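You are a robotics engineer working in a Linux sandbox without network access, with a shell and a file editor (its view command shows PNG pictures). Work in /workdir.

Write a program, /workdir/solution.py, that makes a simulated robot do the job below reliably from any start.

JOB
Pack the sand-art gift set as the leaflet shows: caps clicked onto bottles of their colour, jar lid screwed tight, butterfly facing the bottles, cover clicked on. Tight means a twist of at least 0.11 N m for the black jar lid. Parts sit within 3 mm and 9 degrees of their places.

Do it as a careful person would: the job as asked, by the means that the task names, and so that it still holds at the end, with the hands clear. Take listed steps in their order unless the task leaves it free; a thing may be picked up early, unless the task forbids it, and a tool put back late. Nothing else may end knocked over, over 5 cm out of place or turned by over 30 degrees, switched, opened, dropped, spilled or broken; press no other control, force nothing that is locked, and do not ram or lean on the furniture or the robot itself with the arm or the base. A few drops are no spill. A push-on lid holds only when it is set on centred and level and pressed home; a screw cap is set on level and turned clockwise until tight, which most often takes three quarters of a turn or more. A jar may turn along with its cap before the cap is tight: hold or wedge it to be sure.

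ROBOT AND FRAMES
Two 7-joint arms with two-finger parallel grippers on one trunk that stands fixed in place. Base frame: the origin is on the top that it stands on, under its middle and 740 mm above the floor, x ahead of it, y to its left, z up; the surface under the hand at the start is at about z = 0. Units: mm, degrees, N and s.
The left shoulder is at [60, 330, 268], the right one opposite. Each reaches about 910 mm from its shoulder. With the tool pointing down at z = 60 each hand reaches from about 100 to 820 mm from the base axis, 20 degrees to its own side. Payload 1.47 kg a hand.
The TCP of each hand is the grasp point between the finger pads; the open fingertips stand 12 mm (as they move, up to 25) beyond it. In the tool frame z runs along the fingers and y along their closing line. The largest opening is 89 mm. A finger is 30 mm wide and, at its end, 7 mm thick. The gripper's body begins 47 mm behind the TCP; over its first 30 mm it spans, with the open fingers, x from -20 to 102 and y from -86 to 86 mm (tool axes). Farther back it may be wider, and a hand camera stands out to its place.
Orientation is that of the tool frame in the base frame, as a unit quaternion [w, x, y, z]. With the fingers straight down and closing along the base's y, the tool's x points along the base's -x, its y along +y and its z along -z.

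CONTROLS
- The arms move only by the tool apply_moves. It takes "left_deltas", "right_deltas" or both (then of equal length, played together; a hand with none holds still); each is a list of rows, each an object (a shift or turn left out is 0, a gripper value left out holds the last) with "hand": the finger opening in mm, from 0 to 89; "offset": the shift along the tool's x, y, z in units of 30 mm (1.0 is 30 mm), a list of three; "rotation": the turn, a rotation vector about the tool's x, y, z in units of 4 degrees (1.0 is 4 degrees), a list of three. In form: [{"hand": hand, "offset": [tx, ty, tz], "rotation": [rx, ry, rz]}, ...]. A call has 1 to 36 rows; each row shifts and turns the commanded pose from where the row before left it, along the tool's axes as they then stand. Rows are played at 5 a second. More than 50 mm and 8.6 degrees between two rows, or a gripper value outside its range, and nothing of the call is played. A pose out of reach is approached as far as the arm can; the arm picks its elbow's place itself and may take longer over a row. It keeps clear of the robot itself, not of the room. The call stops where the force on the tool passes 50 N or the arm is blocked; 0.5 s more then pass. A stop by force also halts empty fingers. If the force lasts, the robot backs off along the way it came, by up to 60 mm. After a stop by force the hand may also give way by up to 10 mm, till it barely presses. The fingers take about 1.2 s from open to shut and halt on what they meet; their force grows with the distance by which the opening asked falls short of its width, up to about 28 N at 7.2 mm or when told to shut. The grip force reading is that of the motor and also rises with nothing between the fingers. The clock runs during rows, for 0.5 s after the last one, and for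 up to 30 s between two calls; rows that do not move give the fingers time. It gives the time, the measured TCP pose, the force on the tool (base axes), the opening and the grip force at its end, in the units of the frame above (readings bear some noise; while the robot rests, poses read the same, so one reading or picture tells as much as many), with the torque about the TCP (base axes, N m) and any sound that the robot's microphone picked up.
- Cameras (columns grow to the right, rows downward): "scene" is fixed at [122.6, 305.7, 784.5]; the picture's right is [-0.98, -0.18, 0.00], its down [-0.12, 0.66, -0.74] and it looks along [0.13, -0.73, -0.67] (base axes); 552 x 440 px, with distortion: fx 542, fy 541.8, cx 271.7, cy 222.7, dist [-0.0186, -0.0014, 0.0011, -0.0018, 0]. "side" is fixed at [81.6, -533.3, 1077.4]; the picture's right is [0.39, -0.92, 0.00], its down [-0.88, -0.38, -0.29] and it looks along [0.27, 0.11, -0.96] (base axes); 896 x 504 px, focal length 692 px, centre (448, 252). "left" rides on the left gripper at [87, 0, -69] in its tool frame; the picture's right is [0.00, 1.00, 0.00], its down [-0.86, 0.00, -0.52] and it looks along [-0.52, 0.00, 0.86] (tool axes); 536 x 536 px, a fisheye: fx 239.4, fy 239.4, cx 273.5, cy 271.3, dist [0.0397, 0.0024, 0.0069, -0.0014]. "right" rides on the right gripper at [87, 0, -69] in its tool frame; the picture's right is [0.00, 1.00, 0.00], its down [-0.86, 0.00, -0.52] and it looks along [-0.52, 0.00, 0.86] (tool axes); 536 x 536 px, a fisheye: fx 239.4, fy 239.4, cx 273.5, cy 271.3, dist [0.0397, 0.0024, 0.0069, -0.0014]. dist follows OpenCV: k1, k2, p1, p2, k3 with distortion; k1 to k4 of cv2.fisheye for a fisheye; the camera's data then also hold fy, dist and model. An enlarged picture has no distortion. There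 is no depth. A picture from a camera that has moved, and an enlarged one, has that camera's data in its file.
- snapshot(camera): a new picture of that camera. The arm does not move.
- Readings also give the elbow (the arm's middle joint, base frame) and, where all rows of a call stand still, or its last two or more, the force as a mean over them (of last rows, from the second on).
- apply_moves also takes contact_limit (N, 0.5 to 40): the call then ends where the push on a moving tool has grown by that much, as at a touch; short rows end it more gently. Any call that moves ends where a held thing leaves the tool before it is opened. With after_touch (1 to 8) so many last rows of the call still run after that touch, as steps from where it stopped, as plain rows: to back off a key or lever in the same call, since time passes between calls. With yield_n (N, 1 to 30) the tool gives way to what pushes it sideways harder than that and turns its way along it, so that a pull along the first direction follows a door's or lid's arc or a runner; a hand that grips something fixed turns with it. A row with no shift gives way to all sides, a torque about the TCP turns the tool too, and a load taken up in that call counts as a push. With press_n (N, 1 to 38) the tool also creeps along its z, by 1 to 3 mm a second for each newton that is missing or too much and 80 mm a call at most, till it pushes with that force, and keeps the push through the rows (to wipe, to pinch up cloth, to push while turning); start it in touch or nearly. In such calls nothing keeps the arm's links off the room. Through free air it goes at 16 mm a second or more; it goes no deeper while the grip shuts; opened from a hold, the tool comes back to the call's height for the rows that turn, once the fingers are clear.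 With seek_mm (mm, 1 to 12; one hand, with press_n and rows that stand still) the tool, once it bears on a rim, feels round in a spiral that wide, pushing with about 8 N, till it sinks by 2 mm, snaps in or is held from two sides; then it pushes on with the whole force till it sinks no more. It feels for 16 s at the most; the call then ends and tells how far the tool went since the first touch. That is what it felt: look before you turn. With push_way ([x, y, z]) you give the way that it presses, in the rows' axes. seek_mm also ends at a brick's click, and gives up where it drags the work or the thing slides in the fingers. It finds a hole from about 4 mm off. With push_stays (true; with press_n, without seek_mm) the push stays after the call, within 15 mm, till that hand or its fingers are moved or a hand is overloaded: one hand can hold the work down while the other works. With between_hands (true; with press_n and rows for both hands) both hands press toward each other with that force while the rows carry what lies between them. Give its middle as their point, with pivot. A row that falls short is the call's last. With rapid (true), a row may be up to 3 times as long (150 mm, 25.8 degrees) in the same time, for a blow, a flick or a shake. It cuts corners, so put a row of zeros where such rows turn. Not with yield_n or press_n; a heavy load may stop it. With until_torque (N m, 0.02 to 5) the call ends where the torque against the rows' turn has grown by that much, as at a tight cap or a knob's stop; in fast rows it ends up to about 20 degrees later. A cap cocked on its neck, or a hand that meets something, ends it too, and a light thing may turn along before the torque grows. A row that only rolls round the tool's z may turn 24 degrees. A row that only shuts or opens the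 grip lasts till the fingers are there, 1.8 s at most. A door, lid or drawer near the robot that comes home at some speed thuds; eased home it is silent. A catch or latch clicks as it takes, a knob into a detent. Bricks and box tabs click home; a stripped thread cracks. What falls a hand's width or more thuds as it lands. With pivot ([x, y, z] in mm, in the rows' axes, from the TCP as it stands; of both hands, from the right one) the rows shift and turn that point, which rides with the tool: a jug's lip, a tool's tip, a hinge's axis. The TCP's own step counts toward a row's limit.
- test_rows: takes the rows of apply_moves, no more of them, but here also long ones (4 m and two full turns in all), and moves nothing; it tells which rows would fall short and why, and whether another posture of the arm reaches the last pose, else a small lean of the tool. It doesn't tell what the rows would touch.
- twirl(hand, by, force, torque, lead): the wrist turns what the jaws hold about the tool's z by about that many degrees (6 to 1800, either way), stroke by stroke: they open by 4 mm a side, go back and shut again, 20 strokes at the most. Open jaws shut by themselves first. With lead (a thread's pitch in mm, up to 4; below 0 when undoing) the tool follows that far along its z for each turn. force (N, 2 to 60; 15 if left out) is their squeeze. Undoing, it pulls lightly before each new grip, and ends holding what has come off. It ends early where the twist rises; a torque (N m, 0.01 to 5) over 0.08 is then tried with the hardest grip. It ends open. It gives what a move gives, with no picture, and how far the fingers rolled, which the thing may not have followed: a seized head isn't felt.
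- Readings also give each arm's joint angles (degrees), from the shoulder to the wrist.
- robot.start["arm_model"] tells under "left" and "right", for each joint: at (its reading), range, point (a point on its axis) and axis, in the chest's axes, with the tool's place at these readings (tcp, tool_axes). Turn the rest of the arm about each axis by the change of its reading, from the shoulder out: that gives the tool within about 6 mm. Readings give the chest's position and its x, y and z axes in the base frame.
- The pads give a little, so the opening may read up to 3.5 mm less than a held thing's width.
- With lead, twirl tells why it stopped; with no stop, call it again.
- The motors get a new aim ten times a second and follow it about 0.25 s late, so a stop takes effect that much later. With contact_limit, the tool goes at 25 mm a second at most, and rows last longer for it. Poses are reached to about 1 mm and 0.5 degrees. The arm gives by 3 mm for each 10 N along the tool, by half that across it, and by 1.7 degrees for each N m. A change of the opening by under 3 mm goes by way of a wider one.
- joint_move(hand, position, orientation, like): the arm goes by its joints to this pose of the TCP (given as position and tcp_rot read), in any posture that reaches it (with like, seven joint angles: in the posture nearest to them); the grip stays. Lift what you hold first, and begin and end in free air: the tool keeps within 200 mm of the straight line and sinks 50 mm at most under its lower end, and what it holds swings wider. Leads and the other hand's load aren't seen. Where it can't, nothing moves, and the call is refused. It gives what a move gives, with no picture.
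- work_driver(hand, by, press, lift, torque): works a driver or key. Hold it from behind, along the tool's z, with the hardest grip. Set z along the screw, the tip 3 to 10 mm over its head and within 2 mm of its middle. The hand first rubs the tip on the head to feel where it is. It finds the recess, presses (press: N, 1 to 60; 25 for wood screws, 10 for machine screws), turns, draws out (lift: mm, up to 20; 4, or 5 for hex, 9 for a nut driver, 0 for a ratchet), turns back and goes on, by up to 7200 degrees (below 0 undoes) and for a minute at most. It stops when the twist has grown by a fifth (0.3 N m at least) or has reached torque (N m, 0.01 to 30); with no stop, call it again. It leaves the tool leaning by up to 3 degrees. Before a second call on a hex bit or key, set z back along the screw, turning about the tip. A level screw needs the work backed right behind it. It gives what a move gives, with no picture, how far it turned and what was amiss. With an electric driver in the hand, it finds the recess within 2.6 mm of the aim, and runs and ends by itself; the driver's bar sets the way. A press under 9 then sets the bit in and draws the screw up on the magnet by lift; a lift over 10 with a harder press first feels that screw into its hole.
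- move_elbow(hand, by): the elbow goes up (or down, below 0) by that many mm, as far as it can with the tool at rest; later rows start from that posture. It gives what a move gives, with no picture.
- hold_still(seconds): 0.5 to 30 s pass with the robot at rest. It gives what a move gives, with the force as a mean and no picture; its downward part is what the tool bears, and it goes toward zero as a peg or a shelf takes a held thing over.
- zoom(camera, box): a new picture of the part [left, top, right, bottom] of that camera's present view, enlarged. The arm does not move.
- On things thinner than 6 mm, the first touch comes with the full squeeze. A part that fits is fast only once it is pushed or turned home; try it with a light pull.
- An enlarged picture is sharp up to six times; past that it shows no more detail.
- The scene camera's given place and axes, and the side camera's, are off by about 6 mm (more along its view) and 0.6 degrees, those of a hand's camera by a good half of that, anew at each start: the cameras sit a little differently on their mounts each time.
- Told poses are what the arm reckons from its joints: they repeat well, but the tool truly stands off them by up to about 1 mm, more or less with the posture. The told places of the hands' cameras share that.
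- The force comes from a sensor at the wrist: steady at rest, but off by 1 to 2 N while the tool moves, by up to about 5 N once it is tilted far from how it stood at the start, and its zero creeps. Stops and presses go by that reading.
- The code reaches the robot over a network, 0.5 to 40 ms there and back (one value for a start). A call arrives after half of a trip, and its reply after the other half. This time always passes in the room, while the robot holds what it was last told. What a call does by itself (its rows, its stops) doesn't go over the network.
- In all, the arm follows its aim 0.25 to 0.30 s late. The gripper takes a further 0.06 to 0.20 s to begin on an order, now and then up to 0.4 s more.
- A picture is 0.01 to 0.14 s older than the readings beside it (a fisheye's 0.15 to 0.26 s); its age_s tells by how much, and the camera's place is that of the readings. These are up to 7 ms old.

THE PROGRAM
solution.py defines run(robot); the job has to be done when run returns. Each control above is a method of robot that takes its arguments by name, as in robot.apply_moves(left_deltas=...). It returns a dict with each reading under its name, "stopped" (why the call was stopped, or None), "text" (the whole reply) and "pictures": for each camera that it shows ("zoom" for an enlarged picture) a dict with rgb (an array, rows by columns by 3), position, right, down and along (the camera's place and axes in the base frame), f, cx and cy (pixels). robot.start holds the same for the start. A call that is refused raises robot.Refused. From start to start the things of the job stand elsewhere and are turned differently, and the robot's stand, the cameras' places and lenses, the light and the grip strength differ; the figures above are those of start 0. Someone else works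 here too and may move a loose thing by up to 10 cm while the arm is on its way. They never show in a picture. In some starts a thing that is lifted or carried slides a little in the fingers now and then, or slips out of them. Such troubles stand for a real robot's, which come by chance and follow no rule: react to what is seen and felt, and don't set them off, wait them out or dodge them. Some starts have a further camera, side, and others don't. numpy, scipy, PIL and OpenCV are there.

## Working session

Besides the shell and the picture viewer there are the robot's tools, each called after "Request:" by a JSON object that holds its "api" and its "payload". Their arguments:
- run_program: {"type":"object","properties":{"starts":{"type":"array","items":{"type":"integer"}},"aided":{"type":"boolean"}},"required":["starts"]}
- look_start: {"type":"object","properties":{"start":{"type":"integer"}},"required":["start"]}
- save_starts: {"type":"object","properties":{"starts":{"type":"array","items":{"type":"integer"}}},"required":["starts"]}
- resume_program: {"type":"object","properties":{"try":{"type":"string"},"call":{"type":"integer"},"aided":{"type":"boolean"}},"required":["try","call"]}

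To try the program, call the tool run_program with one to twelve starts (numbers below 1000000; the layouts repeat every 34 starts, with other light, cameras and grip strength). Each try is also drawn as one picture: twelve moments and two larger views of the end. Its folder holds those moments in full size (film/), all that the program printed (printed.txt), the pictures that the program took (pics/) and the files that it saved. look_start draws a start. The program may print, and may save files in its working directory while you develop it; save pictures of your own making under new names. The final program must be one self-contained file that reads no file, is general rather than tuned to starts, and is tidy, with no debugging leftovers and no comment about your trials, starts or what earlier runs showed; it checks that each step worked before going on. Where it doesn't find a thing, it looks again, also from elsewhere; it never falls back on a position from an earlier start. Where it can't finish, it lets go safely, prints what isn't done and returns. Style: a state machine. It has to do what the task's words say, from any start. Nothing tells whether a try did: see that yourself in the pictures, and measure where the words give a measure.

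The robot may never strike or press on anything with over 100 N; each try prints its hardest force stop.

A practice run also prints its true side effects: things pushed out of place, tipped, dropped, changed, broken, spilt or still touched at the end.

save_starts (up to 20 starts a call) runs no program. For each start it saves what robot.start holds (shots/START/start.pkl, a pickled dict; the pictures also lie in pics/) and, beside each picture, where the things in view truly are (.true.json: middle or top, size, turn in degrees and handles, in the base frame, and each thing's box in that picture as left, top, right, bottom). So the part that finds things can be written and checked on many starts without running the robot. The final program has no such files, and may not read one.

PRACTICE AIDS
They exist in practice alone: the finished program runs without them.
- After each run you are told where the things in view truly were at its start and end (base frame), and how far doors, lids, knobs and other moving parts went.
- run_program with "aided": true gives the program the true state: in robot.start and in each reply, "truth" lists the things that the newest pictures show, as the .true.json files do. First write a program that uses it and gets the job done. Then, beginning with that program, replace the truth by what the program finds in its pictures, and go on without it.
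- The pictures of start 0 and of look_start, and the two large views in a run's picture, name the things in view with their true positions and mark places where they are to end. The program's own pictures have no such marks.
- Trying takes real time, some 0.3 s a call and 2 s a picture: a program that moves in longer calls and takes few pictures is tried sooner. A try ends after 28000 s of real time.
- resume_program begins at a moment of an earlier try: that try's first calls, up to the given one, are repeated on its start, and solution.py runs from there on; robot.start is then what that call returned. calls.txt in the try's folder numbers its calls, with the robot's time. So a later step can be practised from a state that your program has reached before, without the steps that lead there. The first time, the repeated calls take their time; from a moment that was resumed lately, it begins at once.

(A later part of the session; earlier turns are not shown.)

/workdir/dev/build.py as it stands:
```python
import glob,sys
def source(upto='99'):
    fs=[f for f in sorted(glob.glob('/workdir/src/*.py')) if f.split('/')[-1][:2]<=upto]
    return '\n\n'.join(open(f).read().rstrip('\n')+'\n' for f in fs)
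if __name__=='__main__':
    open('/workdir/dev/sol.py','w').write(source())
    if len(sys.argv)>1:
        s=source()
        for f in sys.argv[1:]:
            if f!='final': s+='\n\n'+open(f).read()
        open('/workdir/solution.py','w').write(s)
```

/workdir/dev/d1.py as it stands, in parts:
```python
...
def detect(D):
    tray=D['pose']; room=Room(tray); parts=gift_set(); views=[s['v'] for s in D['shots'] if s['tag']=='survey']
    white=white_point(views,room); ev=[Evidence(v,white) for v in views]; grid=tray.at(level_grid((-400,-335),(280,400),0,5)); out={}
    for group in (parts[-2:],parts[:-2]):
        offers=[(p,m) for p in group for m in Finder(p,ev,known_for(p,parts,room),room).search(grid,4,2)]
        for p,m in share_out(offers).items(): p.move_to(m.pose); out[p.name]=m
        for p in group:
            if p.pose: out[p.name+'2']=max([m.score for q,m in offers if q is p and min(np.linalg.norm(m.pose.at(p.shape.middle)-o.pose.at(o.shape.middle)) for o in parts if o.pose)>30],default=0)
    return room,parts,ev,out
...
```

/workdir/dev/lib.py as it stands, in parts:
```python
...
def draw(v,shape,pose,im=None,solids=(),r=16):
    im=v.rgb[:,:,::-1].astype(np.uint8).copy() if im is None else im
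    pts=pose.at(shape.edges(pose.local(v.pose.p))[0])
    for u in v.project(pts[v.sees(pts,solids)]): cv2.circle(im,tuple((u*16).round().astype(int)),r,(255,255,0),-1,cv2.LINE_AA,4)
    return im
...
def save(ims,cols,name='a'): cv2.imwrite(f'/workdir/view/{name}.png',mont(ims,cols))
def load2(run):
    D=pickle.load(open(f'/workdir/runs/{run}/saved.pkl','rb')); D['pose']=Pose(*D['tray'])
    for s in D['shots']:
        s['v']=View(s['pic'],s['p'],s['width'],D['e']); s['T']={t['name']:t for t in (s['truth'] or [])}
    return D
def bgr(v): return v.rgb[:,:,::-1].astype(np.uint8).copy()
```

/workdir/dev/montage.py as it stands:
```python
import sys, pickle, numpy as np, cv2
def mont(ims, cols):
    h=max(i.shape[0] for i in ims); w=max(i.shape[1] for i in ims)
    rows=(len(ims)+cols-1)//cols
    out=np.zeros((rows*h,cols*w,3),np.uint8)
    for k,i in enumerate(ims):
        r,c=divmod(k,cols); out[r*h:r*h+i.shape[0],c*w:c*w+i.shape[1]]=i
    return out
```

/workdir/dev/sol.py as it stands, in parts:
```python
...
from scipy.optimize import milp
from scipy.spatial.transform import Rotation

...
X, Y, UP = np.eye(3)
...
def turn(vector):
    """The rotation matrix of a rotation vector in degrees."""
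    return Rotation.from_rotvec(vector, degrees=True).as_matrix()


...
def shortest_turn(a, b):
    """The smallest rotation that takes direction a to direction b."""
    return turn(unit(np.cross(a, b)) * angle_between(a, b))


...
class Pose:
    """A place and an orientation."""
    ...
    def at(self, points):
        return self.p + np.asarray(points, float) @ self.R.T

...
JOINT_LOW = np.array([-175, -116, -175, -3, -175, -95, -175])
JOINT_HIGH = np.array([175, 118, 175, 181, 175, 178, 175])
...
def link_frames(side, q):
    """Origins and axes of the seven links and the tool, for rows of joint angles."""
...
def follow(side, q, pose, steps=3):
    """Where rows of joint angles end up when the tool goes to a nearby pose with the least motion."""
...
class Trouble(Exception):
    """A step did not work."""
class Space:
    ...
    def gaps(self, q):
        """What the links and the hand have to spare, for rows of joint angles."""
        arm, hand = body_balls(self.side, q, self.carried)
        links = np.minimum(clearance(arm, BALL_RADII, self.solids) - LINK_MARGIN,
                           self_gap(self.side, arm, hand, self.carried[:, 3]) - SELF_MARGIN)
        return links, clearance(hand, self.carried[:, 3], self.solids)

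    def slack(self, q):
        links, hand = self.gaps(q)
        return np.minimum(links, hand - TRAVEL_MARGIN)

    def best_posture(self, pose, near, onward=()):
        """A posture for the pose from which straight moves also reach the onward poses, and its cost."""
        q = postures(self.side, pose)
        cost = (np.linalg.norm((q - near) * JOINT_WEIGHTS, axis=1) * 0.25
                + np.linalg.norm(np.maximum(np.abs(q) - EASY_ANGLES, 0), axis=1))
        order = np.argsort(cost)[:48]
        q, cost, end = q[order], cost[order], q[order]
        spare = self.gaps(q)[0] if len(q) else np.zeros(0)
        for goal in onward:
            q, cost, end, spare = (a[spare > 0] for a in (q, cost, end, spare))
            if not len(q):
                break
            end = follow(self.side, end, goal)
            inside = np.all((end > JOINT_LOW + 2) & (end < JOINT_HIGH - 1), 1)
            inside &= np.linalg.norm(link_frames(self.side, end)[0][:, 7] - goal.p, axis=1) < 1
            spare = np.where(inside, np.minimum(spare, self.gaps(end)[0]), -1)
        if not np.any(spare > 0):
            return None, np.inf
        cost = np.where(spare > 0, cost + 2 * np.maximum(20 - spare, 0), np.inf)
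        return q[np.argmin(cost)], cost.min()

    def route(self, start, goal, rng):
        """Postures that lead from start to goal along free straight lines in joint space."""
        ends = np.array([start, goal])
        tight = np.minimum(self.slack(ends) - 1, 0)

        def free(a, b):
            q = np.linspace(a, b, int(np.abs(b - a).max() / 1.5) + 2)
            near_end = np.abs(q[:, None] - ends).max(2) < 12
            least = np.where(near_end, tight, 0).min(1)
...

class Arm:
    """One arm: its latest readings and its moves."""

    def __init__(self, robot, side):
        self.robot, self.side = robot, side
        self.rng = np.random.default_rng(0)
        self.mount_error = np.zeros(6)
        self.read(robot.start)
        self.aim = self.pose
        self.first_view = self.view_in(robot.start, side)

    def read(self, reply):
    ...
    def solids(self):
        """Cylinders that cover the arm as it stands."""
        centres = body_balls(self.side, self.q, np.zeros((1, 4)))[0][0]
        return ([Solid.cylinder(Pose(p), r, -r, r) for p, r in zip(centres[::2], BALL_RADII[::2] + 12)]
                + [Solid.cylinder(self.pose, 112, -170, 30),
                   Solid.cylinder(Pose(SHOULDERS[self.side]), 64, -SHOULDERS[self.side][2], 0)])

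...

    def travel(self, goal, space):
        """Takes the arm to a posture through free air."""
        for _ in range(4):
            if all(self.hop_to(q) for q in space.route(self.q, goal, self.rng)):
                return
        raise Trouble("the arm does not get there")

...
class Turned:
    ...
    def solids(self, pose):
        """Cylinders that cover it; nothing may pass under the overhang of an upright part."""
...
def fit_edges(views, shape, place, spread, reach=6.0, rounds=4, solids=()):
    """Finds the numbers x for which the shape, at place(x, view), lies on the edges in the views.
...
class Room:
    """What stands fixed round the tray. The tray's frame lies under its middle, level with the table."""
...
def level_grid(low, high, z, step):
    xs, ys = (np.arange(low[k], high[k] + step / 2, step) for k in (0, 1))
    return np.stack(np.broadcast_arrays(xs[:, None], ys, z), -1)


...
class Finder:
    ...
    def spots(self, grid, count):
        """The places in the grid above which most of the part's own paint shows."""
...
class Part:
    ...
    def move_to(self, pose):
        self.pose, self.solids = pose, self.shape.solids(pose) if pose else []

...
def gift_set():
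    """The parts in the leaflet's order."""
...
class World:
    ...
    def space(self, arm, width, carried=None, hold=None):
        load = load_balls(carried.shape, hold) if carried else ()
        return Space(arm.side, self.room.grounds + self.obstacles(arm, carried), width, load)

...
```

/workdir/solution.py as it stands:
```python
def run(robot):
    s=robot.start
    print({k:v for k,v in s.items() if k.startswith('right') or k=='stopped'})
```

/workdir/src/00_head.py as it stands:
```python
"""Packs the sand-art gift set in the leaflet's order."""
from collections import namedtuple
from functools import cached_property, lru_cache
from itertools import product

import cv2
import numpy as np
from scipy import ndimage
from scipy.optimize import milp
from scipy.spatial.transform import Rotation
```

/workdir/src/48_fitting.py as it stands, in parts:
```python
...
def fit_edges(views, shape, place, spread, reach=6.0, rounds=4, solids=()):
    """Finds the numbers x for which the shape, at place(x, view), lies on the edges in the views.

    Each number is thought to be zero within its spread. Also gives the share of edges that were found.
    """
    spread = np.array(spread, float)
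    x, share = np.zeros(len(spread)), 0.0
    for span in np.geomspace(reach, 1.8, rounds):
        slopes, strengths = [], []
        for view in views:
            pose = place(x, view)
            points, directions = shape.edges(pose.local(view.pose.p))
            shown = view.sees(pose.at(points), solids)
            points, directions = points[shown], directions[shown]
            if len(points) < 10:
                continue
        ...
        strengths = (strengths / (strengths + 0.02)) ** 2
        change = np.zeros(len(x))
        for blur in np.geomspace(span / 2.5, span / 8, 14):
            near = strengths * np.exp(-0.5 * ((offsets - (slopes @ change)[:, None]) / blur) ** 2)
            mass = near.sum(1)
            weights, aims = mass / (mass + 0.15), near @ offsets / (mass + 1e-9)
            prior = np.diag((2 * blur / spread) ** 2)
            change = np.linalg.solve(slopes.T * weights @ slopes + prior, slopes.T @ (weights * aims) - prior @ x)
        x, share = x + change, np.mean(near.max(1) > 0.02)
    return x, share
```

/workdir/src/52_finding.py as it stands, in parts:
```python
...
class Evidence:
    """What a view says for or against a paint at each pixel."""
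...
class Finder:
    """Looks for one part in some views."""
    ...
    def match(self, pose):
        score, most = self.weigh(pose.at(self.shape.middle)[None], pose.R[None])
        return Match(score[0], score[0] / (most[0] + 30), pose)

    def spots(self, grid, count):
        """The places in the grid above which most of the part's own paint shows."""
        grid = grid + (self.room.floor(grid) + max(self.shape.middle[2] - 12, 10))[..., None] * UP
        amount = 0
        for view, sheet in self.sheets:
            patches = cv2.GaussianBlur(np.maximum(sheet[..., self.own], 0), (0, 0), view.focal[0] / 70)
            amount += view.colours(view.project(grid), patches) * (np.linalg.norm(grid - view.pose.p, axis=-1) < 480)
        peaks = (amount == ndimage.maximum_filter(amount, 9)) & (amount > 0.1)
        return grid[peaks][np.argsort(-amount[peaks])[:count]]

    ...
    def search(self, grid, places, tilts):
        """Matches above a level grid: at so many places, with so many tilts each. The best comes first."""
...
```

View /workdir/view/a.png

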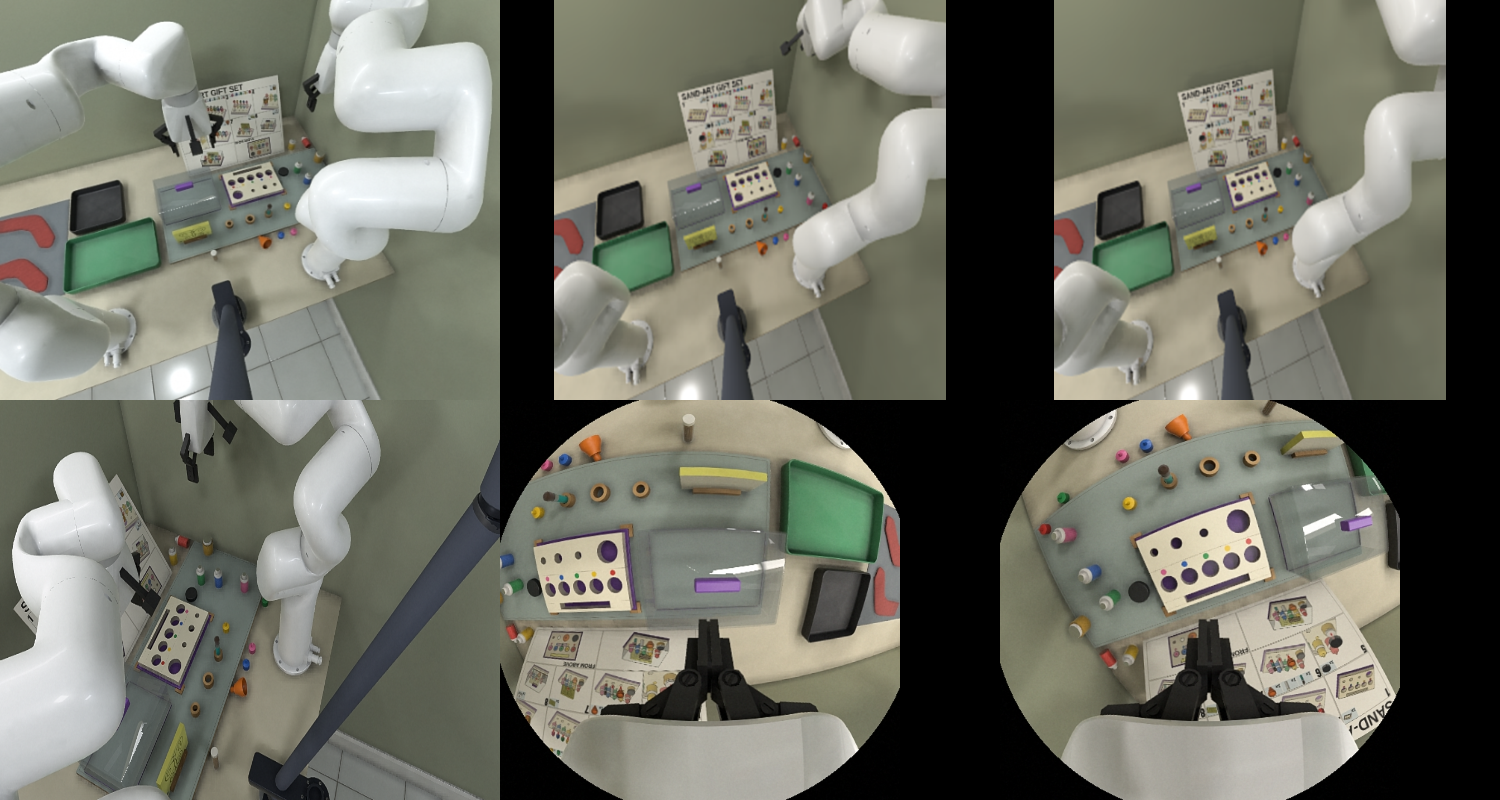

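Request:
{"api": "resume_program", "payload": {"try": "019_start44", "call": 48, "aided": true}}

```text
start 44: the program ran to its end; ended at 74 s after 0 calls; force stops 1, the hardest at 56 N; side effects: none; picture: runs/024_start44/film.png
truly, at the start (base frame, mm): red sand bottle middle [557.0, -513.0, 14.0], turned 91.0 degrees; yellow sand bottle middle [554.0, -444.0, 27.0], turned 70.0 degrees; green sand bottle middle [421.0, -408.0, 39.0], turned -95.0 degrees; blue sand bottle middle [360.0, -422.0, 39.0], turned 142.0 degrees; pink sand bottle middle [270.0, -440.0, 39.0], turned -64.0 degrees; glitter jar middle [447.0, -517.0, 33.0], turned 25.0 degrees; orange funnel middle [184.0, -173.0, 14.0], turned 55.0 degrees; stick tube middle [176.0, -3.0, 34.0], turned -60.0 degrees; teal brush middle [271.0, -225.0, 47.0], turned -90.0 degrees; butterfly card pack middle [271.0, 45.0, 51.0], turned -90.0 degrees; red nozzle cap middle [227.0, -494.0, 25.0], turned -177.0 degrees; yellow nozzle cap middle [279.0, -302.0, 25.0], turned 140.0 degrees; green nozzle cap middle [190.0, -431.0, 13.0], turned 24.0 degrees; blue nozzle cap middle [184.0, -240.0, 13.0], turned 166.0 degrees; pink nozzle cap middle [182.0, -287.0, 13.0], turned 48.0 degrees; black jar lid middle [432.0, -353.0, 18.0], turned -87.0 degrees
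truly, at the end (base frame, mm): red sand bottle middle [557.0, -513.0, 14.0], turned 91.0 degrees; yellow sand bottle middle [554.0, -444.0, 27.0], turned 70.0 degrees; green sand bottle middle [421.0, -408.0, 39.0], turned -95.0 degrees; blue sand bottle middle [360.0, -422.0, 39.0], turned 142.0 degrees; pink sand bottle middle [270.0, -440.0, 39.0], turned -64.0 degrees; glitter jar middle [447.0, -517.0, 33.0], turned 25.0 degrees; orange funnel middle [184.0, -173.0, 14.0], turned 55.0 degrees; stick tube middle [176.0, -3.0, 34.0], turned -60.0 degrees; teal brush middle [271.0, -225.0, 47.0], turned -90.0 degrees; butterfly card pack middle [271.0, 45.0, 51.0], turned -90.0 degrees; red nozzle cap middle [227.0, -494.0, 25.0], turned -177.0 degrees; yellow nozzle cap middle [279.0, -302.0, 25.0], turned 140.0 degrees; green nozzle cap middle [190.0, -431.0, 13.0], turned 24.0 degrees; blue nozzle cap middle [184.0, -240.0, 13.0], turned 166.0 degrees; pink nozzle cap middle [182.0, -287.0, 13.0], turned 48.0 degrees; black jar lid middle [432.0, -353.0, 18.0], turned -87.0 degrees
{'stopped': 'stopped (right hand): the force on the tool passed its limit at 56 N (the readings are from after the stop); the commanded pose is now the measured one', 'right_position': [552.8, -525.9, 660.5], 'right_tcp_rot': [0.535, 0.639, 0.273, 0.481], 'right_contact_force': [-0.2, 1.3, -0.5], 'right_torque': [-0.02, -0.02, 0.12], 'right_gripper_width': 0.0, 'right_grip_force': 20.2, 'right_joint angles': [-27.3, -20.7, -4.8, 109.0, -88.4, -7.0, 15.6], 'right_elbow': [10.0, -308.8, 560.8]}
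```

```bash
cd /workdir && python3 - <<'E'
p='src/30_motion.py'; s=open(p).read()
a=s.index("    def slack(self, q):"); b=s.index("    def best_posture(")
s=s[:a]+s[b:]
a=s.index("    def route(self, start, goal, rng):"); b=s.index("class Arm:")
s=s[:a]+'''    def route(self, start, goal, hub):
        """Postures that lead from start to goal along free straight lines in joint space.

        Detours rise and draw toward the hub. The hand keeps a wider berth away from both ends.
        """
        ends = np.array([start, goal])
        tight = np.minimum(np.array(self.gaps(ends)) - 1, [[0], [TRAVEL_MARGIN]])

        def free(q, berth):
            apart = np.maximum(np.abs(q[:, None] - ends).max(2) - 5, 0)
            links, hand = self.gaps(q)
            return ((links > np.minimum((tight[0] + 0.4 * apart).min(1), 0))
                    & (hand > np.minimum((tight[1] + 0.8 * apart).min(1), berth)))

        def line_free(a, b, berth):
            q = np.linspace(a, b, int(np.abs(b - a).max() / 1.5) + 2)
            return free(q[::5], berth).all() and free(q, berth).all()

        if line_free(start, goal, BERTHS[0]):
            return [goal]
        for berth, stops in zip(BERTHS, (3, 5)):
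            nodes = detours(self.side, np.linspace(start, goal, stops), hub)
            nodes = np.vstack([ends, nodes[free(nodes, berth)]])
            lengths, checked = np.linalg.norm((nodes[:, None] - nodes) * JOINT_WEIGHTS, axis=2) + 15, set()
            for _ in range(300):
                onward, path = dijkstra(lengths, indices=1, return_predecessors=True)[1], [0]
                while onward[path[-1]] >= 0:
                    path.append(onward[path[-1]])
                if path[-1] != 1:
                    break
                for i, j in zip(path, path[1:]):
                    if (i, j) not in checked and not line_free(nodes[i], nodes[j], berth):
                        lengths[i, j] = lengths[j, i] = np.inf
                        break
                    checked.add((i, j))
                else:
                    return nodes[path[1:]]
        raise Trouble("no free way for the arm")


LINK_MARGIN, SELF_MARGIN, TRAVEL_MARGIN, BERTHS = 10.0, 6.0, 16.0, (42.0, 28.0)
JOINT_WEIGHTS = np.array([1, 1, 1, 1, 0.7, 0.7, 0.35])
EASY_ANGLES = np.array([70, 60, 25, 165, 25, 120, 150])


def detours(side, q, hub):
    """Postures with the tool higher, or nearer to the hub, than in these."""
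    pulls, lifts = np.array(list(product((0, 0.2, 0.5, 1), (0, 40, 90, 160))) * len(q)).T[..., None]
    q = np.repeat(q, len(lifts) // len(q), 0)
    origins, axes = link_frames(side, q)
    q = follow(side, q, Pose(origins[:, 7] + pulls * (hub - origins[:, 7]) + lifts * UP, axes[:, 7]), 6)
    return q[np.all((q > JOINT_LOW + 4) & (q < JOINT_HIGH - 2), 1)]


'''+s[b:]
s=s.replace("        self.rng = np.random.default_rng(0)\n","")
s=s.replace("def travel(self, goal, space):","def travel(self, goal, space, hub):").replace("space.route(self.q, goal, self.rng)","space.route(self.q, goal, hub)")
open(p,'w').write(s)
p='src/00_head.py'; s=open(p).read(); s=s.replace("from scipy.spatial","from scipy.sparse.csgraph import dijkstra\nfrom scipy.spatial"); open(p,'w').write(s)
E
python3 dev/build.py; cd dev; cat > c2.py <<'E'
from lib import *
import glob,time
from sol import *
def key(n):
    w=n.split(); return w[0]+' '+w[-1] if w[-1] in('bottle','cap') else 'card' if 'card' in n else w[-1]
def known_for(p,parts,room): return room.painted+[(q.paint,s) for q in parts if q is not p and q.pose for s in q.solids[:1 if q.name=='cover' else 9]]
def cases(pat='019_*'):
  for run in sorted(glob.glob('/workdir/runs/'+pat)):
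    D=load2(run.split('/')[-1]); room=Room(D['pose']); parts=gift_set()
    for p in parts: p.move_to(Pose(*D['poses'][p.name]))
    for p in parts:
        sh=[s for s in D['shots'] if s['tag']==p.name]
        if len(sh)==2:
            t={key(t['name']):t for s in sh for t in s['truth'] or []}.get(p.name)
            yield run[-2:],D,room,parts,p,[s['v'] for s in sh],t
if __name__=='__main__':
  ims=[]
  for run,D,room,parts,p,vs,t in cases():
    if t and t['tilt']>2: ims+=[cv2.resize(bgr(v),(200,200)) for v in vs]
  save(ims,8)
E
python3 c2.py
```

```text
(no output)
```

View /workdir/view/a.png

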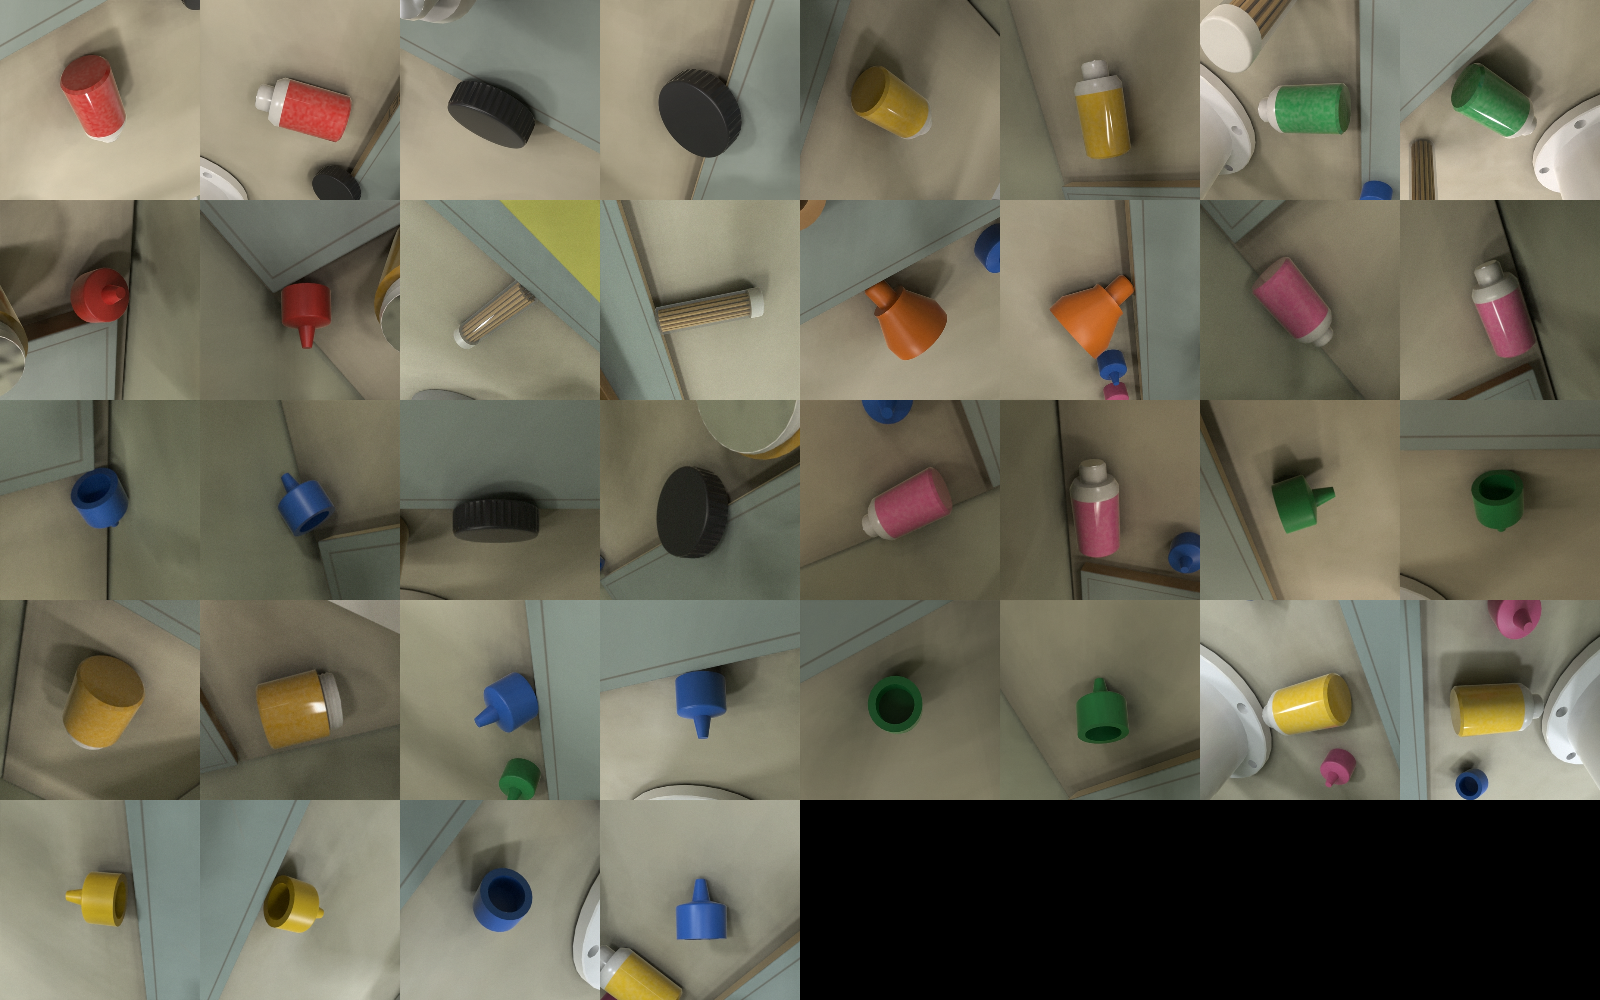

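```bash
cd /workdir && cat >> src/52_finding.py <<'E'


def nudged(shape, pose, x):
    """The pose shifted by x[:3] and turned about the shape's middle by x[3:]."""
    return Pose(pose.at(shape.middle) + x[:3], turn(x[3:]) @ pose.R) @ Pose(-shape.middle)


def fit_pose(views, shape, pose, spread, solids=(), reach=5.0):
    """The pose nearby in which the shape lies on the edges in the views, and the share of edges found."""
    x, share = fit_edges(views, shape, lambda x, _: nudged(shape, pose, x), spread, reach, solids=solids)
    return nudged(shape, pose, x), share


def stood_up(shape, pose, z):
    """The pose set level, with its foot at height z."""
    middle = pose.at(shape.middle)
    return Pose((*middle[:2], z), shortest_turn(pose.axis, UP) @ pose.R)


ANY_WAY, ON_LEVEL = np.array([4, 4, 4, 10, 10, 10]), np.array([4, 4, 0.1, 0.01, 0.01, 10])
E
python3 dev/build.py; cd dev; cat > c3.py <<'E'
from c2 import *
def pin(p,vs,room,parts,white,log=None):
    known=known_for(p,parts,room); F=Finder(p,[Evidence(v,white) for v in vs],known,room); solids=room.furniture+[s for q in parts if q is not p for s in q.solids]+[room.mat]
    out=[]
    for m in F.search(p.middle*[1,1,0]+level_grid((-24,-24),(24,24),0,4),1,4):
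        pose,share=fit_pose(vs,p.shape,m.pose,ANY_WAY,solids)
        c=F.match(pose); out.append((share,c.share,c.score,pose,m))
    return out
if __name__=='__main__':
  S={}
  for run,D,room,parts,p,vs,t in cases():
    t0=time.time(); out=pin(p,vs,room,parts,D['white']); out.sort(key=lambda o:-o[0]-o[1])
    d=lambda pose:(pose.at(p.shape.middle)-t['centre']).round(1) if t else None
    if not out: print(run,p.name,'NONE',t and t['centre']-p.middle); continue
    o=out[0]; S.setdefault(p.name.split()[-1],[]).append((o[0],o[1],np.linalg.norm(d(o[3])) if t else 0,abs(o[3].tilt-(t['tilt'] if t else 0))))
    if t and (t['tilt']>2 or np.linalg.norm(d(o[3]))>1.5 or o[3].tilt>3): print(run,p.name,t['tilt'],d(o[3]),' | '.join(f'{o[3].tilt:.0f} e{o[0]:.2f} c{o[1]:.2f}' for o in out),round(time.time()-t0,1))
  for k,v in S.items(): print(k,len(v),np.percentile(v,[0,50,100],axis=0).T.round(2).tolist())
E
python3 c3.py
```

```text
37 red bottle 90 [-0.1  0.7 -0.4] 90 e0.97 c0.93 | 6 e0.27 c0.57 0.5
37 lid 27 [ 0.4 -0.6 -0.6] 25 e0.97 c0.93 | 25 e0.97 c0.93 | 175 e0.48 c0.73 | 136 e0.50 c0.67 0.5
38 yellow bottle 90 [ 0.6  0.3 -0.3] 90 e0.98 c0.92 | 6 e0.33 c0.42 0.4
38 green bottle 90 [-0.3  0.2  0. ] 90 e0.97 c0.79 | 0 e0.33 c0.37 0.5
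38 red cap 36 [-0.5  0.6 -0.1] 26 e0.88 c0.91 | 133 e0.82 c0.83 | 73 e0.80 c0.82 | 25 e0.82 c0.78 0.5
43 tube 90 [-0.9  2.2 -1.2] 87 e0.85 c0.18 0.4
44 funnel 68 [0.3 0.1 0.1] 68 e0.98 c0.68 | 176 e0.41 c0.32 | 10 e0.43 c0.18 0.5
45 pink bottle 90 [-0.4  0.7 -0.4] 90 e0.99 c0.89 | 1 e0.65 c0.27 0.4
45 blue cap 90 [-0.3  0.6  0. ] 90 e1.00 c0.93 | 128 e0.95 c0.87 | 12 e0.94 c0.81 | 4 e0.95 c0.77 0.5
45 lid 31 [ 0.7 -0.1 -1.9] 27 e0.96 c0.87 | 13 e0.90 c0.75 | 175 e0.90 c0.68 | 149 e0.86 c0.68 0.5
45 tube 0 [-1.3 -0.8 -0.1] 3 e0.75 c0.40 0.3
46 pink bottle 90 [ 0.2 -0.7 -0.5] 89 e0.97 c0.91 | 9 e0.48 c0.32 0.4
46 green cap 90 [ 0.6 -0.1 -0.5] 90 e0.96 c0.84 | 90 e0.96 c0.84 | 11 e0.85 c0.65 | 22 e0.79 c0.63 0.5
47 blue bottle 0 [ 36.7  76.4 -13.2] 33 e0.42 c0.47 | 0 e0.69 c0.11 0.4
47 jar 90 [-0.1 -0.1 -0.3] 91 e0.97 c0.91 | 171 e0.88 c0.70 | 7 e0.74 c0.35 0.5
50 blue cap 35 [-0.3 -0.2  0.4] 34 e1.00 c0.93 | 130 e0.73 c0.85 | 86 e0.73 c0.74 | 10 e0.70 c0.70 0.5
50 lid 0 [-254.6  -79.9   12.5] 67 e0.66 c0.19 | 108 e0.76 c0.05 0.4
61 yellow bottle 0 [-1.2  0.9 -0.2] 1 e0.98 c0.86 | 59 e0.14 c0.66 0.4
61 pink bottle 0 [-1.1  1.1 -0.2] 0 e0.98 c0.88 | 56 e0.16 c0.59 0.4
61 green cap 127 [-1.   1.7 -0. ] 128 e0.98 c0.90 | 38 e0.67 c0.82 | 87 e0.67 c0.79 | 4 e0.67 c0.72 0.5
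62 yellow bottle 90 [-0.5  0.2 -0.1] 90 e0.99 c0.85 | 2 e0.29 c0.53 0.4
62 yellow cap 90 [-0.5 -0.2 -0.2] 90 e0.97 c0.90 | 139 e0.73 c0.80 | 28 e0.68 c0.76 | 5 e0.64 c0.72 0.5
62 blue cap 127 [0.1 0.3 0.3] 127 e0.96 c0.87 | 24 e0.73 c0.65 | 85 e0.59 c0.69 | 11 e0.59 c0.63 0.5
bottle 21 [[0.42, 0.98, 0.99], [0.37, 0.87, 0.93], [0.2, 0.73, 85.78], [0.05, 0.19, 33.33]]
cap 19 [[0.88, 1.0, 1.0], [0.82, 0.92, 0.95], [0.24, 0.54, 1.97], [0.02, 0.21, 9.82]]
jar 5 [[0.91, 0.95, 0.97], [0.72, 0.75, 0.91], [0.33, 0.88, 1.35], [0.75, 0.89, 1.14]]
lid 10 [[0.66, 1.0, 1.0], [0.19, 0.97, 0.98], [0.33, 0.84, 267.14], [1.02, 1.77, 67.41]]
tube 10 [[0.71, 0.83, 0.94], [0.18, 0.48, 0.65], [0.3, 1.12, 2.66], [0.11, 1.68, 3.42]]
cover 4 [[0.85, 0.9, 0.94], [0.95, 0.96, 0.97], [0.0, 0.0, 0.0], [1.55, 2.74, 5.07]]
brush 3 [[0.97, 0.99, 1.0], [0.76, 0.8, 0.81], [0.37, 0.81, 1.22], [0.19, 0.2, 0.71]]
funnel 4 [[0.96, 0.98, 0.99], [0.68, 0.81, 0.85], [0.1, 0.25, 0.5], [0.1, 0.18, 0.31]]
card 3 [[0.81, 0.88, 0.89], [0.99, 0.99, 0.99], [0.85, 0.93, 1.08], [0.19, 0.45, 0.76]]
```

```bash
cd /workdir/dev && cat > c4.py <<'E'
from c3 import *
ims=[]
for run,D,room,parts,p,vs,t in cases():
    if (run,p.name) in(('38','red cap'),('45','lid'),('43','tube')):
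        o=max(pin(p,vs,room,parts,D['white']),key=lambda o:o[0]+o[1]); ims+=[cv2.resize(draw(v,p.shape,o[3])[110:-110,110:-110],(400,400)) for v in vs]
    if (run,p.name)==('50','lid'):
        sv=[s['v'] for s in D['shots'] if s['tag']=='survey']; ev=[Evidence(v,D['white']) for v in sv]
        F=Finder(p,ev,known_for(p,parts,room),room); print(F.match(Pose((549,-457,0)))[:2],F.match(p.pose)[:2],F.spots(room.tray.at(level_grid((-400,-335),(280,400),0,5)),10))
        for v,sh in F.sheets[5:]: ims+=[cv2.resize(bgr(v),(400,400)),cv2.resize(np.dstack([sh[...,0]*127+128]*3).astype(np.uint8),(400,400))]
save(ims,4)
E
python3 c4.py
```

```text
(np.float64(1235.0804477897545), np.float64(0.7380861847874202)) (np.float64(553.6266158796061), np.float64(0.5115617802804029)) [[ 311.93 -532.15   21.78]
 [ 371.95 -542.03    9.58]
 [ 271.95 -542.22    9.58]
 [ 451.95 -541.87    9.58]
 [ 546.8  -466.69    9.58]
 [ 245.81   42.73   21.78]
 [ 255.58  162.75    9.58]
 [ 416.52 -321.94   21.78]
 [ 251.33 -222.26   21.78]
 [ 471.75 -436.83   21.78]]
```

View /workdir/view/a.png

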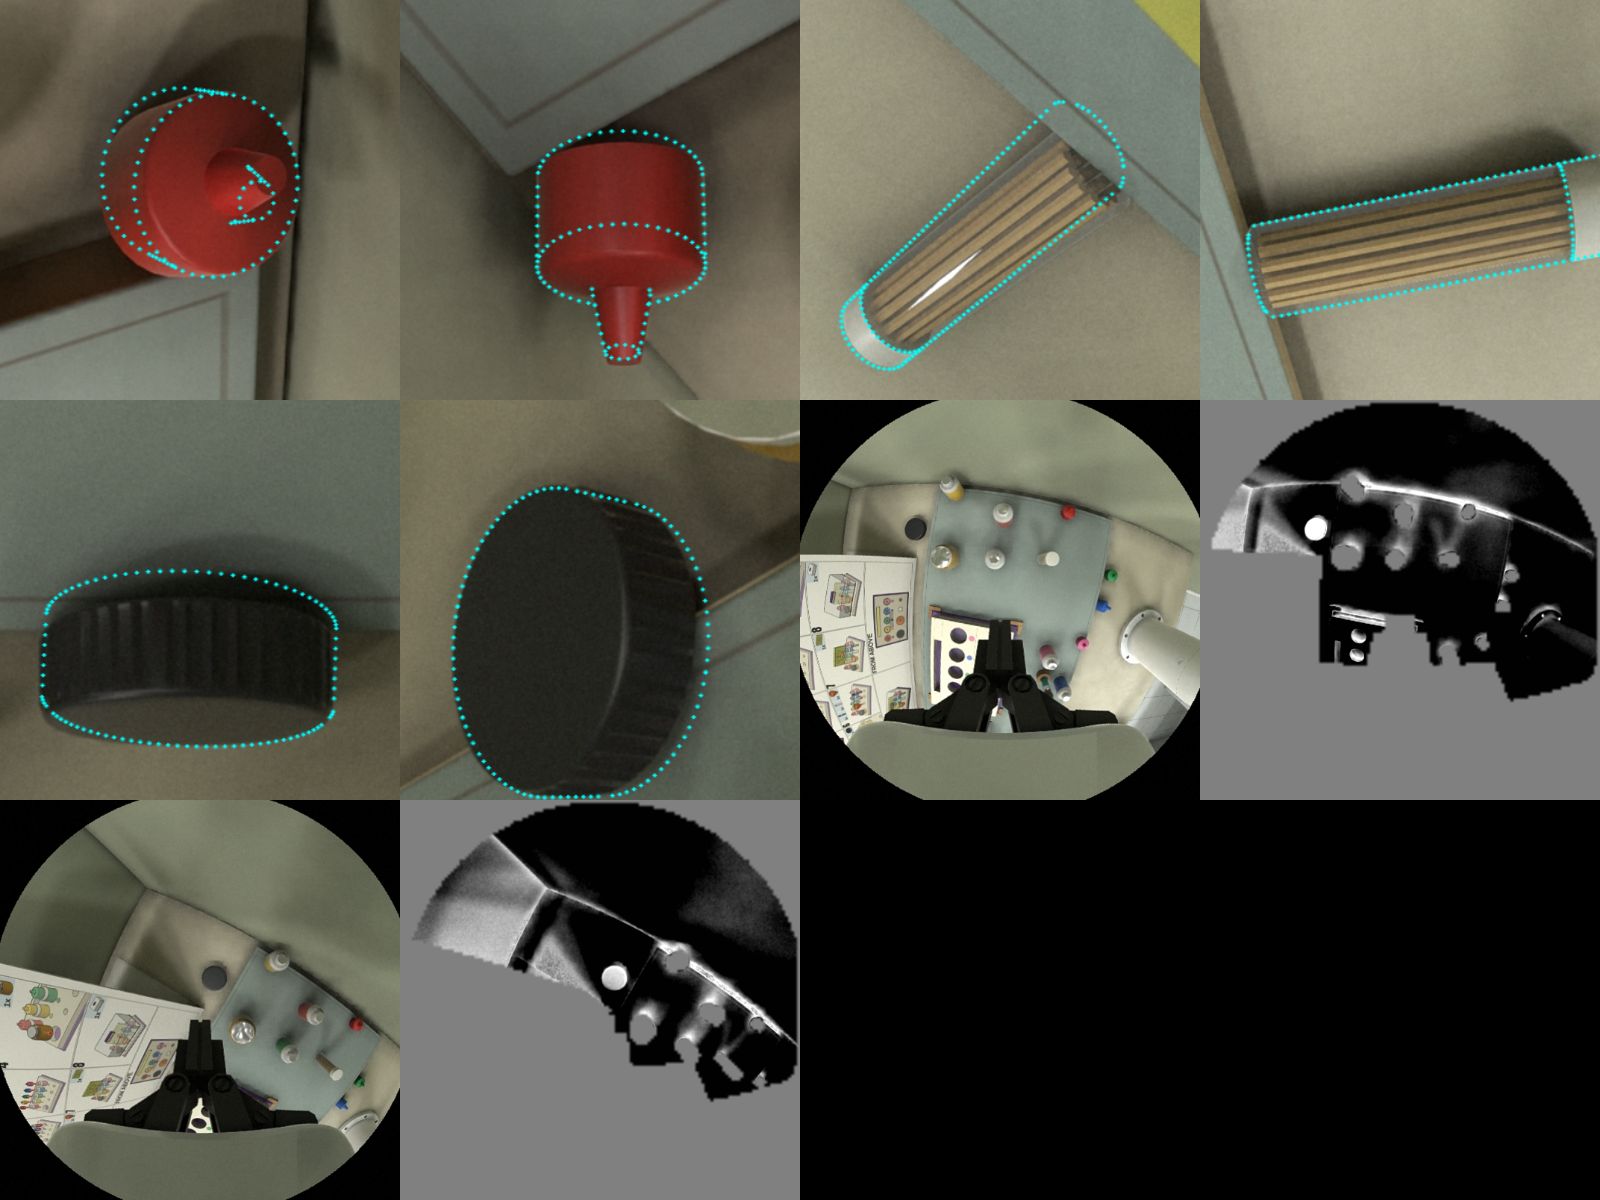

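```bash
cd /workdir && python3 - <<'E'
p='src/48_fitting.py'; s=open(p).read()
s=s.replace("x, share = x + change, np.mean(near.max(1) > 0.02)","x, share = x + change, np.mean(np.minimum(near.max(1) / 0.15, 1))")
s=s.replace("np.geomspace(reach, 1.8, rounds)","np.geomspace(reach, 1.8, rounds)")
open(p,'w').write(s)
p='src/52_finding.py'; s=open(p).read()
s=s.replace("(amount > 0.1)\n","(amount > max(0.1, 0.15 * amount.max()))\n")
open(p,'w').write(s)
E
python3 dev/build.py; cd dev; python3 - <<'E'
s=open('c3.py').read()
s=s.replace("""        pose,share=fit_pose(vs,p.shape,m.pose,ANY_WAY,solids)
        c=F.match(pose); out.append((share,c.share,c.score,pose,m))""","""      for reach in(5,2.2):
        pose,share=fit_pose(vs,p.shape,m.pose,ANY_WAY,solids,reach)
        c=F.match(pose); out.append((share,c.share,c.score,pose,m))""").replace("for o in out),round","for o in out[:5]),round")
open('c3.py','w').write(s)
E
python3 c3.py; sed -i 's/search(grid,4,2)/search(grid,10,2)/' d1.py; python3 d1.py | cut -c1-150
```

```text
37 red bottle 90 [-0.1  0.7 -0.4] 90 e0.91 c0.93 | 90 e0.91 c0.93 | 6 e0.21 c0.57 | 4 e0.17 c0.58 0.5
37 lid 27 [ 0.4 -0.6 -0.6] 25 e0.86 c0.93 | 24 e0.86 c0.92 | 25 e0.86 c0.93 | 25 e0.83 c0.93 | 175 e0.39 c0.75 0.6
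38 yellow bottle 90 [ 0.6  0.3 -0.3] 90 e0.91 c0.92 | 90 e0.90 c0.92 | 6 e0.21 c0.42 | 3 e0.18 c0.42 0.5
38 green bottle 90 [-0.3  0.2  0. ] 90 e0.91 c0.79 | 90 e0.91 c0.79 | 0 e0.21 c0.37 | 0 e0.20 c0.37 0.5
38 red cap 36 [-0.5  0.6 -0.1] 26 e0.64 c0.91 | 72 e0.55 c0.82 | 73 e0.55 c0.82 | 132 e0.49 c0.83 | 133 e0.49 c0.83 0.6
43 tube 90 [-0.6  1.2  0.3] 90 e0.73 c0.22 | 87 e0.56 c0.18 0.4
44 funnel 68 [0.3 0.1 0.1] 68 e0.93 c0.68 | 68 e0.93 c0.68 | 177 e0.27 c0.37 | 176 e0.26 c0.32 | 10 e0.26 c0.18 0.6
45 pink bottle 90 [-0.4  0.7 -0.4] 90 e0.79 c0.89 | 90 e0.78 c0.89 | 1 e0.27 c0.27 | 2 e0.26 c0.25 0.5
45 blue cap 90 [-0.3  0.6  0. ] 90 e0.87 c0.93 | 90 e0.87 c0.93 | 128 e0.56 c0.87 | 12 e0.58 c0.81 | 8 e0.57 c0.81 0.6
45 lid 31 [ 0.7 -0.1 -1.9] 27 e0.69 c0.87 | 25 e0.58 c0.82 | 11 e0.57 c0.74 | 13 e0.56 c0.75 | 175 e0.47 c0.68 0.6
46 pink bottle 90 [ 0.2 -0.7 -0.5] 89 e0.77 c0.91 | 89 e0.77 c0.91 | 9 e0.20 c0.32 | 3 e0.18 c0.26 0.5
46 green cap 90 [ 0.6 -0.1 -0.5] 90 e0.89 c0.84 | 90 e0.89 c0.84 | 90 e0.89 c0.84 | 90 e0.89 c0.84 | 11 e0.52 c0.65 0.6
47 blue bottle 0 [ 36.9  76.9 -13.3] 31 e0.17 c0.50 | 33 e0.17 c0.47 | 0 e0.45 c0.12 | 0 e0.46 c0.11 0.5
47 jar 90 [-0.1 -0.1 -0.3] 91 e0.82 c0.91 | 91 e0.82 c0.91 | 171 e0.53 c0.70 | 171 e0.39 c0.59 | 7 e0.29 c0.35 0.6
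50 blue cap 35 [-0.3 -0.2  0.4] 34 e0.89 c0.93 | 34 e0.89 c0.93 | 130 e0.46 c0.85 | 128 e0.45 c0.84 | 86 e0.48 c0.74 0.6
50 lid 0 [-254.6  -79.9   12.5] 67 e0.36 c0.19 | 108 e0.41 c0.05 | 109 e0.43 c0.03 | 62 e0.22 c0.20 0.5
61 yellow bottle 0 [-1.2  0.9 -0.2] 1 e0.80 c0.86 | 1 e0.80 c0.86 | 61 e0.11 c0.67 | 59 e0.11 c0.66 0.5
61 pink bottle 0 [-1.1  1.1 -0.2] 0 e0.86 c0.88 | 0 e0.86 c0.88 | 56 e0.13 c0.59 | 62 e0.09 c0.62 0.5
61 green cap 127 [-1.   1.7 -0. ] 128 e0.94 c0.90 | 128 e0.94 c0.90 | 38 e0.49 c0.82 | 87 e0.51 c0.79 | 87 e0.52 c0.78 0.6
62 yellow bottle 90 [-0.5  0.2 -0.1] 90 e0.93 c0.85 | 90 e0.93 c0.85 | 2 e0.19 c0.53 | 4 e0.16 c0.39 0.5
62 yellow cap 90 [-0.5 -0.2 -0.2] 90 e0.93 c0.90 | 90 e0.93 c0.90 | 139 e0.50 c0.80 | 28 e0.54 c0.76 | 140 e0.49 c0.80 0.6
62 blue cap 127 [0.1 0.3 0.3] 127 e0.92 c0.87 | 127 e0.92 c0.87 | 24 e0.47 c0.75 | 24 e0.53 c0.65 | 85 e0.36 c0.69 0.6
bottle 21 [[0.17, 0.83, 0.93], [0.37, 0.87, 0.93], [0.2, 0.73, 86.33], [0.05, 0.19, 30.85]]
cap 19 [[0.64, 0.92, 0.97], [0.82, 0.92, 0.95], [0.24, 0.54, 1.97], [0.01, 0.21, 9.82]]
jar 5 [[0.73, 0.8, 0.83], [0.72, 0.75, 0.91], [0.33, 0.88, 1.35], [0.75, 0.9, 1.14]]
lid 10 [[0.36, 0.93, 1.0], [0.19, 0.96, 0.97], [0.54, 0.92, 267.14], [1.02, 2.18, 67.41]]
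tube 10 [[0.41, 0.63, 0.73], [0.22, 0.47, 0.65], [0.3, 0.58, 1.37], [0.03, 0.21, 2.55]]
cover 4 [[0.7, 0.74, 0.76], [0.95, 0.96, 0.97], [0.0, 0.0, 0.0], [1.55, 2.75, 5.07]]
brush 3 [[0.86, 0.89, 0.91], [0.76, 0.8, 0.81], [0.37, 0.81, 1.22], [0.19, 0.21, 0.71]]
funnel 4 [[0.88, 0.9, 0.93], [0.68, 0.81, 0.85], [0.1, 0.25, 0.5], [0.1, 0.19, 0.31]]
card 3 [[0.45, 0.49, 0.55], [0.99, 0.99, 0.99], [0.85, 0.93, 1.08], [0.19, 0.45, 0.76]]
8_start0 12.9: 
_start10 11.9: 
_start11 12.8: blue cap [3. 3. 5.] 24 90 550 0.84; lid [ -0.  -3. -10.] 180 31 2036 0.88; 
_start12 12.2: green cap [ 6. -0.  5.] 27 90 616 0.69; lid [-0.  2.  4.] 12 0 1966 0.96; tube [-0.  0.  0.] 0 0 167 0.20; 
_start13 13.1: 
_start14 11.9: tube [-1.  4.  0.] 0 0 52 0.11; 
_start17 11.6: 
_start27 12.4: 
_start28 12.5: yellow cap [ 3. -2.  4.] 11 90 734 0.84; 
8_start3 12.4: lid [ 1. -3. -8.] 180 27 1866 0.73; 
8_start7 11.8: lid [  0.  -1. -10.] 180 33 1761 0.78; 
8_start9 12.5: lid [ 2. -1.  4.] 13 0 2627 0.94; tube [ 7. -1. -1.] 88 90 553 0.37; 
bottle [[205.45, 660.73, 2031.3], [0.43, 0.74, 0.93], [0.0, 0.0, 45.63], [0.31, 0.99, 3.29]]
cap [[333.66, 780.65, 1185.55], [0.64, 0.91, 0.95], [0.0, 0.0, 344.79], [0.21, 1.03, 7.72]]
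jar [[201.58, 591.72, 1326.63], [0.21, 0.4, 0.88], [0.0, 0.0, 0.0], [0.32, 0.73, 1.41]]
lid [[1256.99, 2006.18, 2868.79], [0.5, 0.95, 0.98], [326.32, 489.25, 902.47], [0.78, 3.08, 10.56]]
funnel [[987.45, 2140.56, 2425.4], [0.57, 0.67, 0.85], [0.0, 0.0, 0.0], [0.27, 0.88, 2.14]]
tube [[51.96, 289.21, 553.44], [0.11, 0.4, 0.61], [0.0, 0.0, 79.29], [0.52, 1.6, 6.89]]
brush [[217.88, 243.61, 305.15], [0.54, 0.63, 0.7], [0.0, 0.0, 0.0], [0.4, 0.88, 2.06]]
card [[2191.99, 2792.71, 2969.54], [0.85, 0.98, 0.99], [0.0, 0.0, 0.0], [0.4, 1.32, 2.91]]
cover [[949.64, 1613.65, 2435.99], [0.89, 0.94, 0.98], [0.0, 0.0, 0.0], [0.0, 0.0, 0.0]]
```

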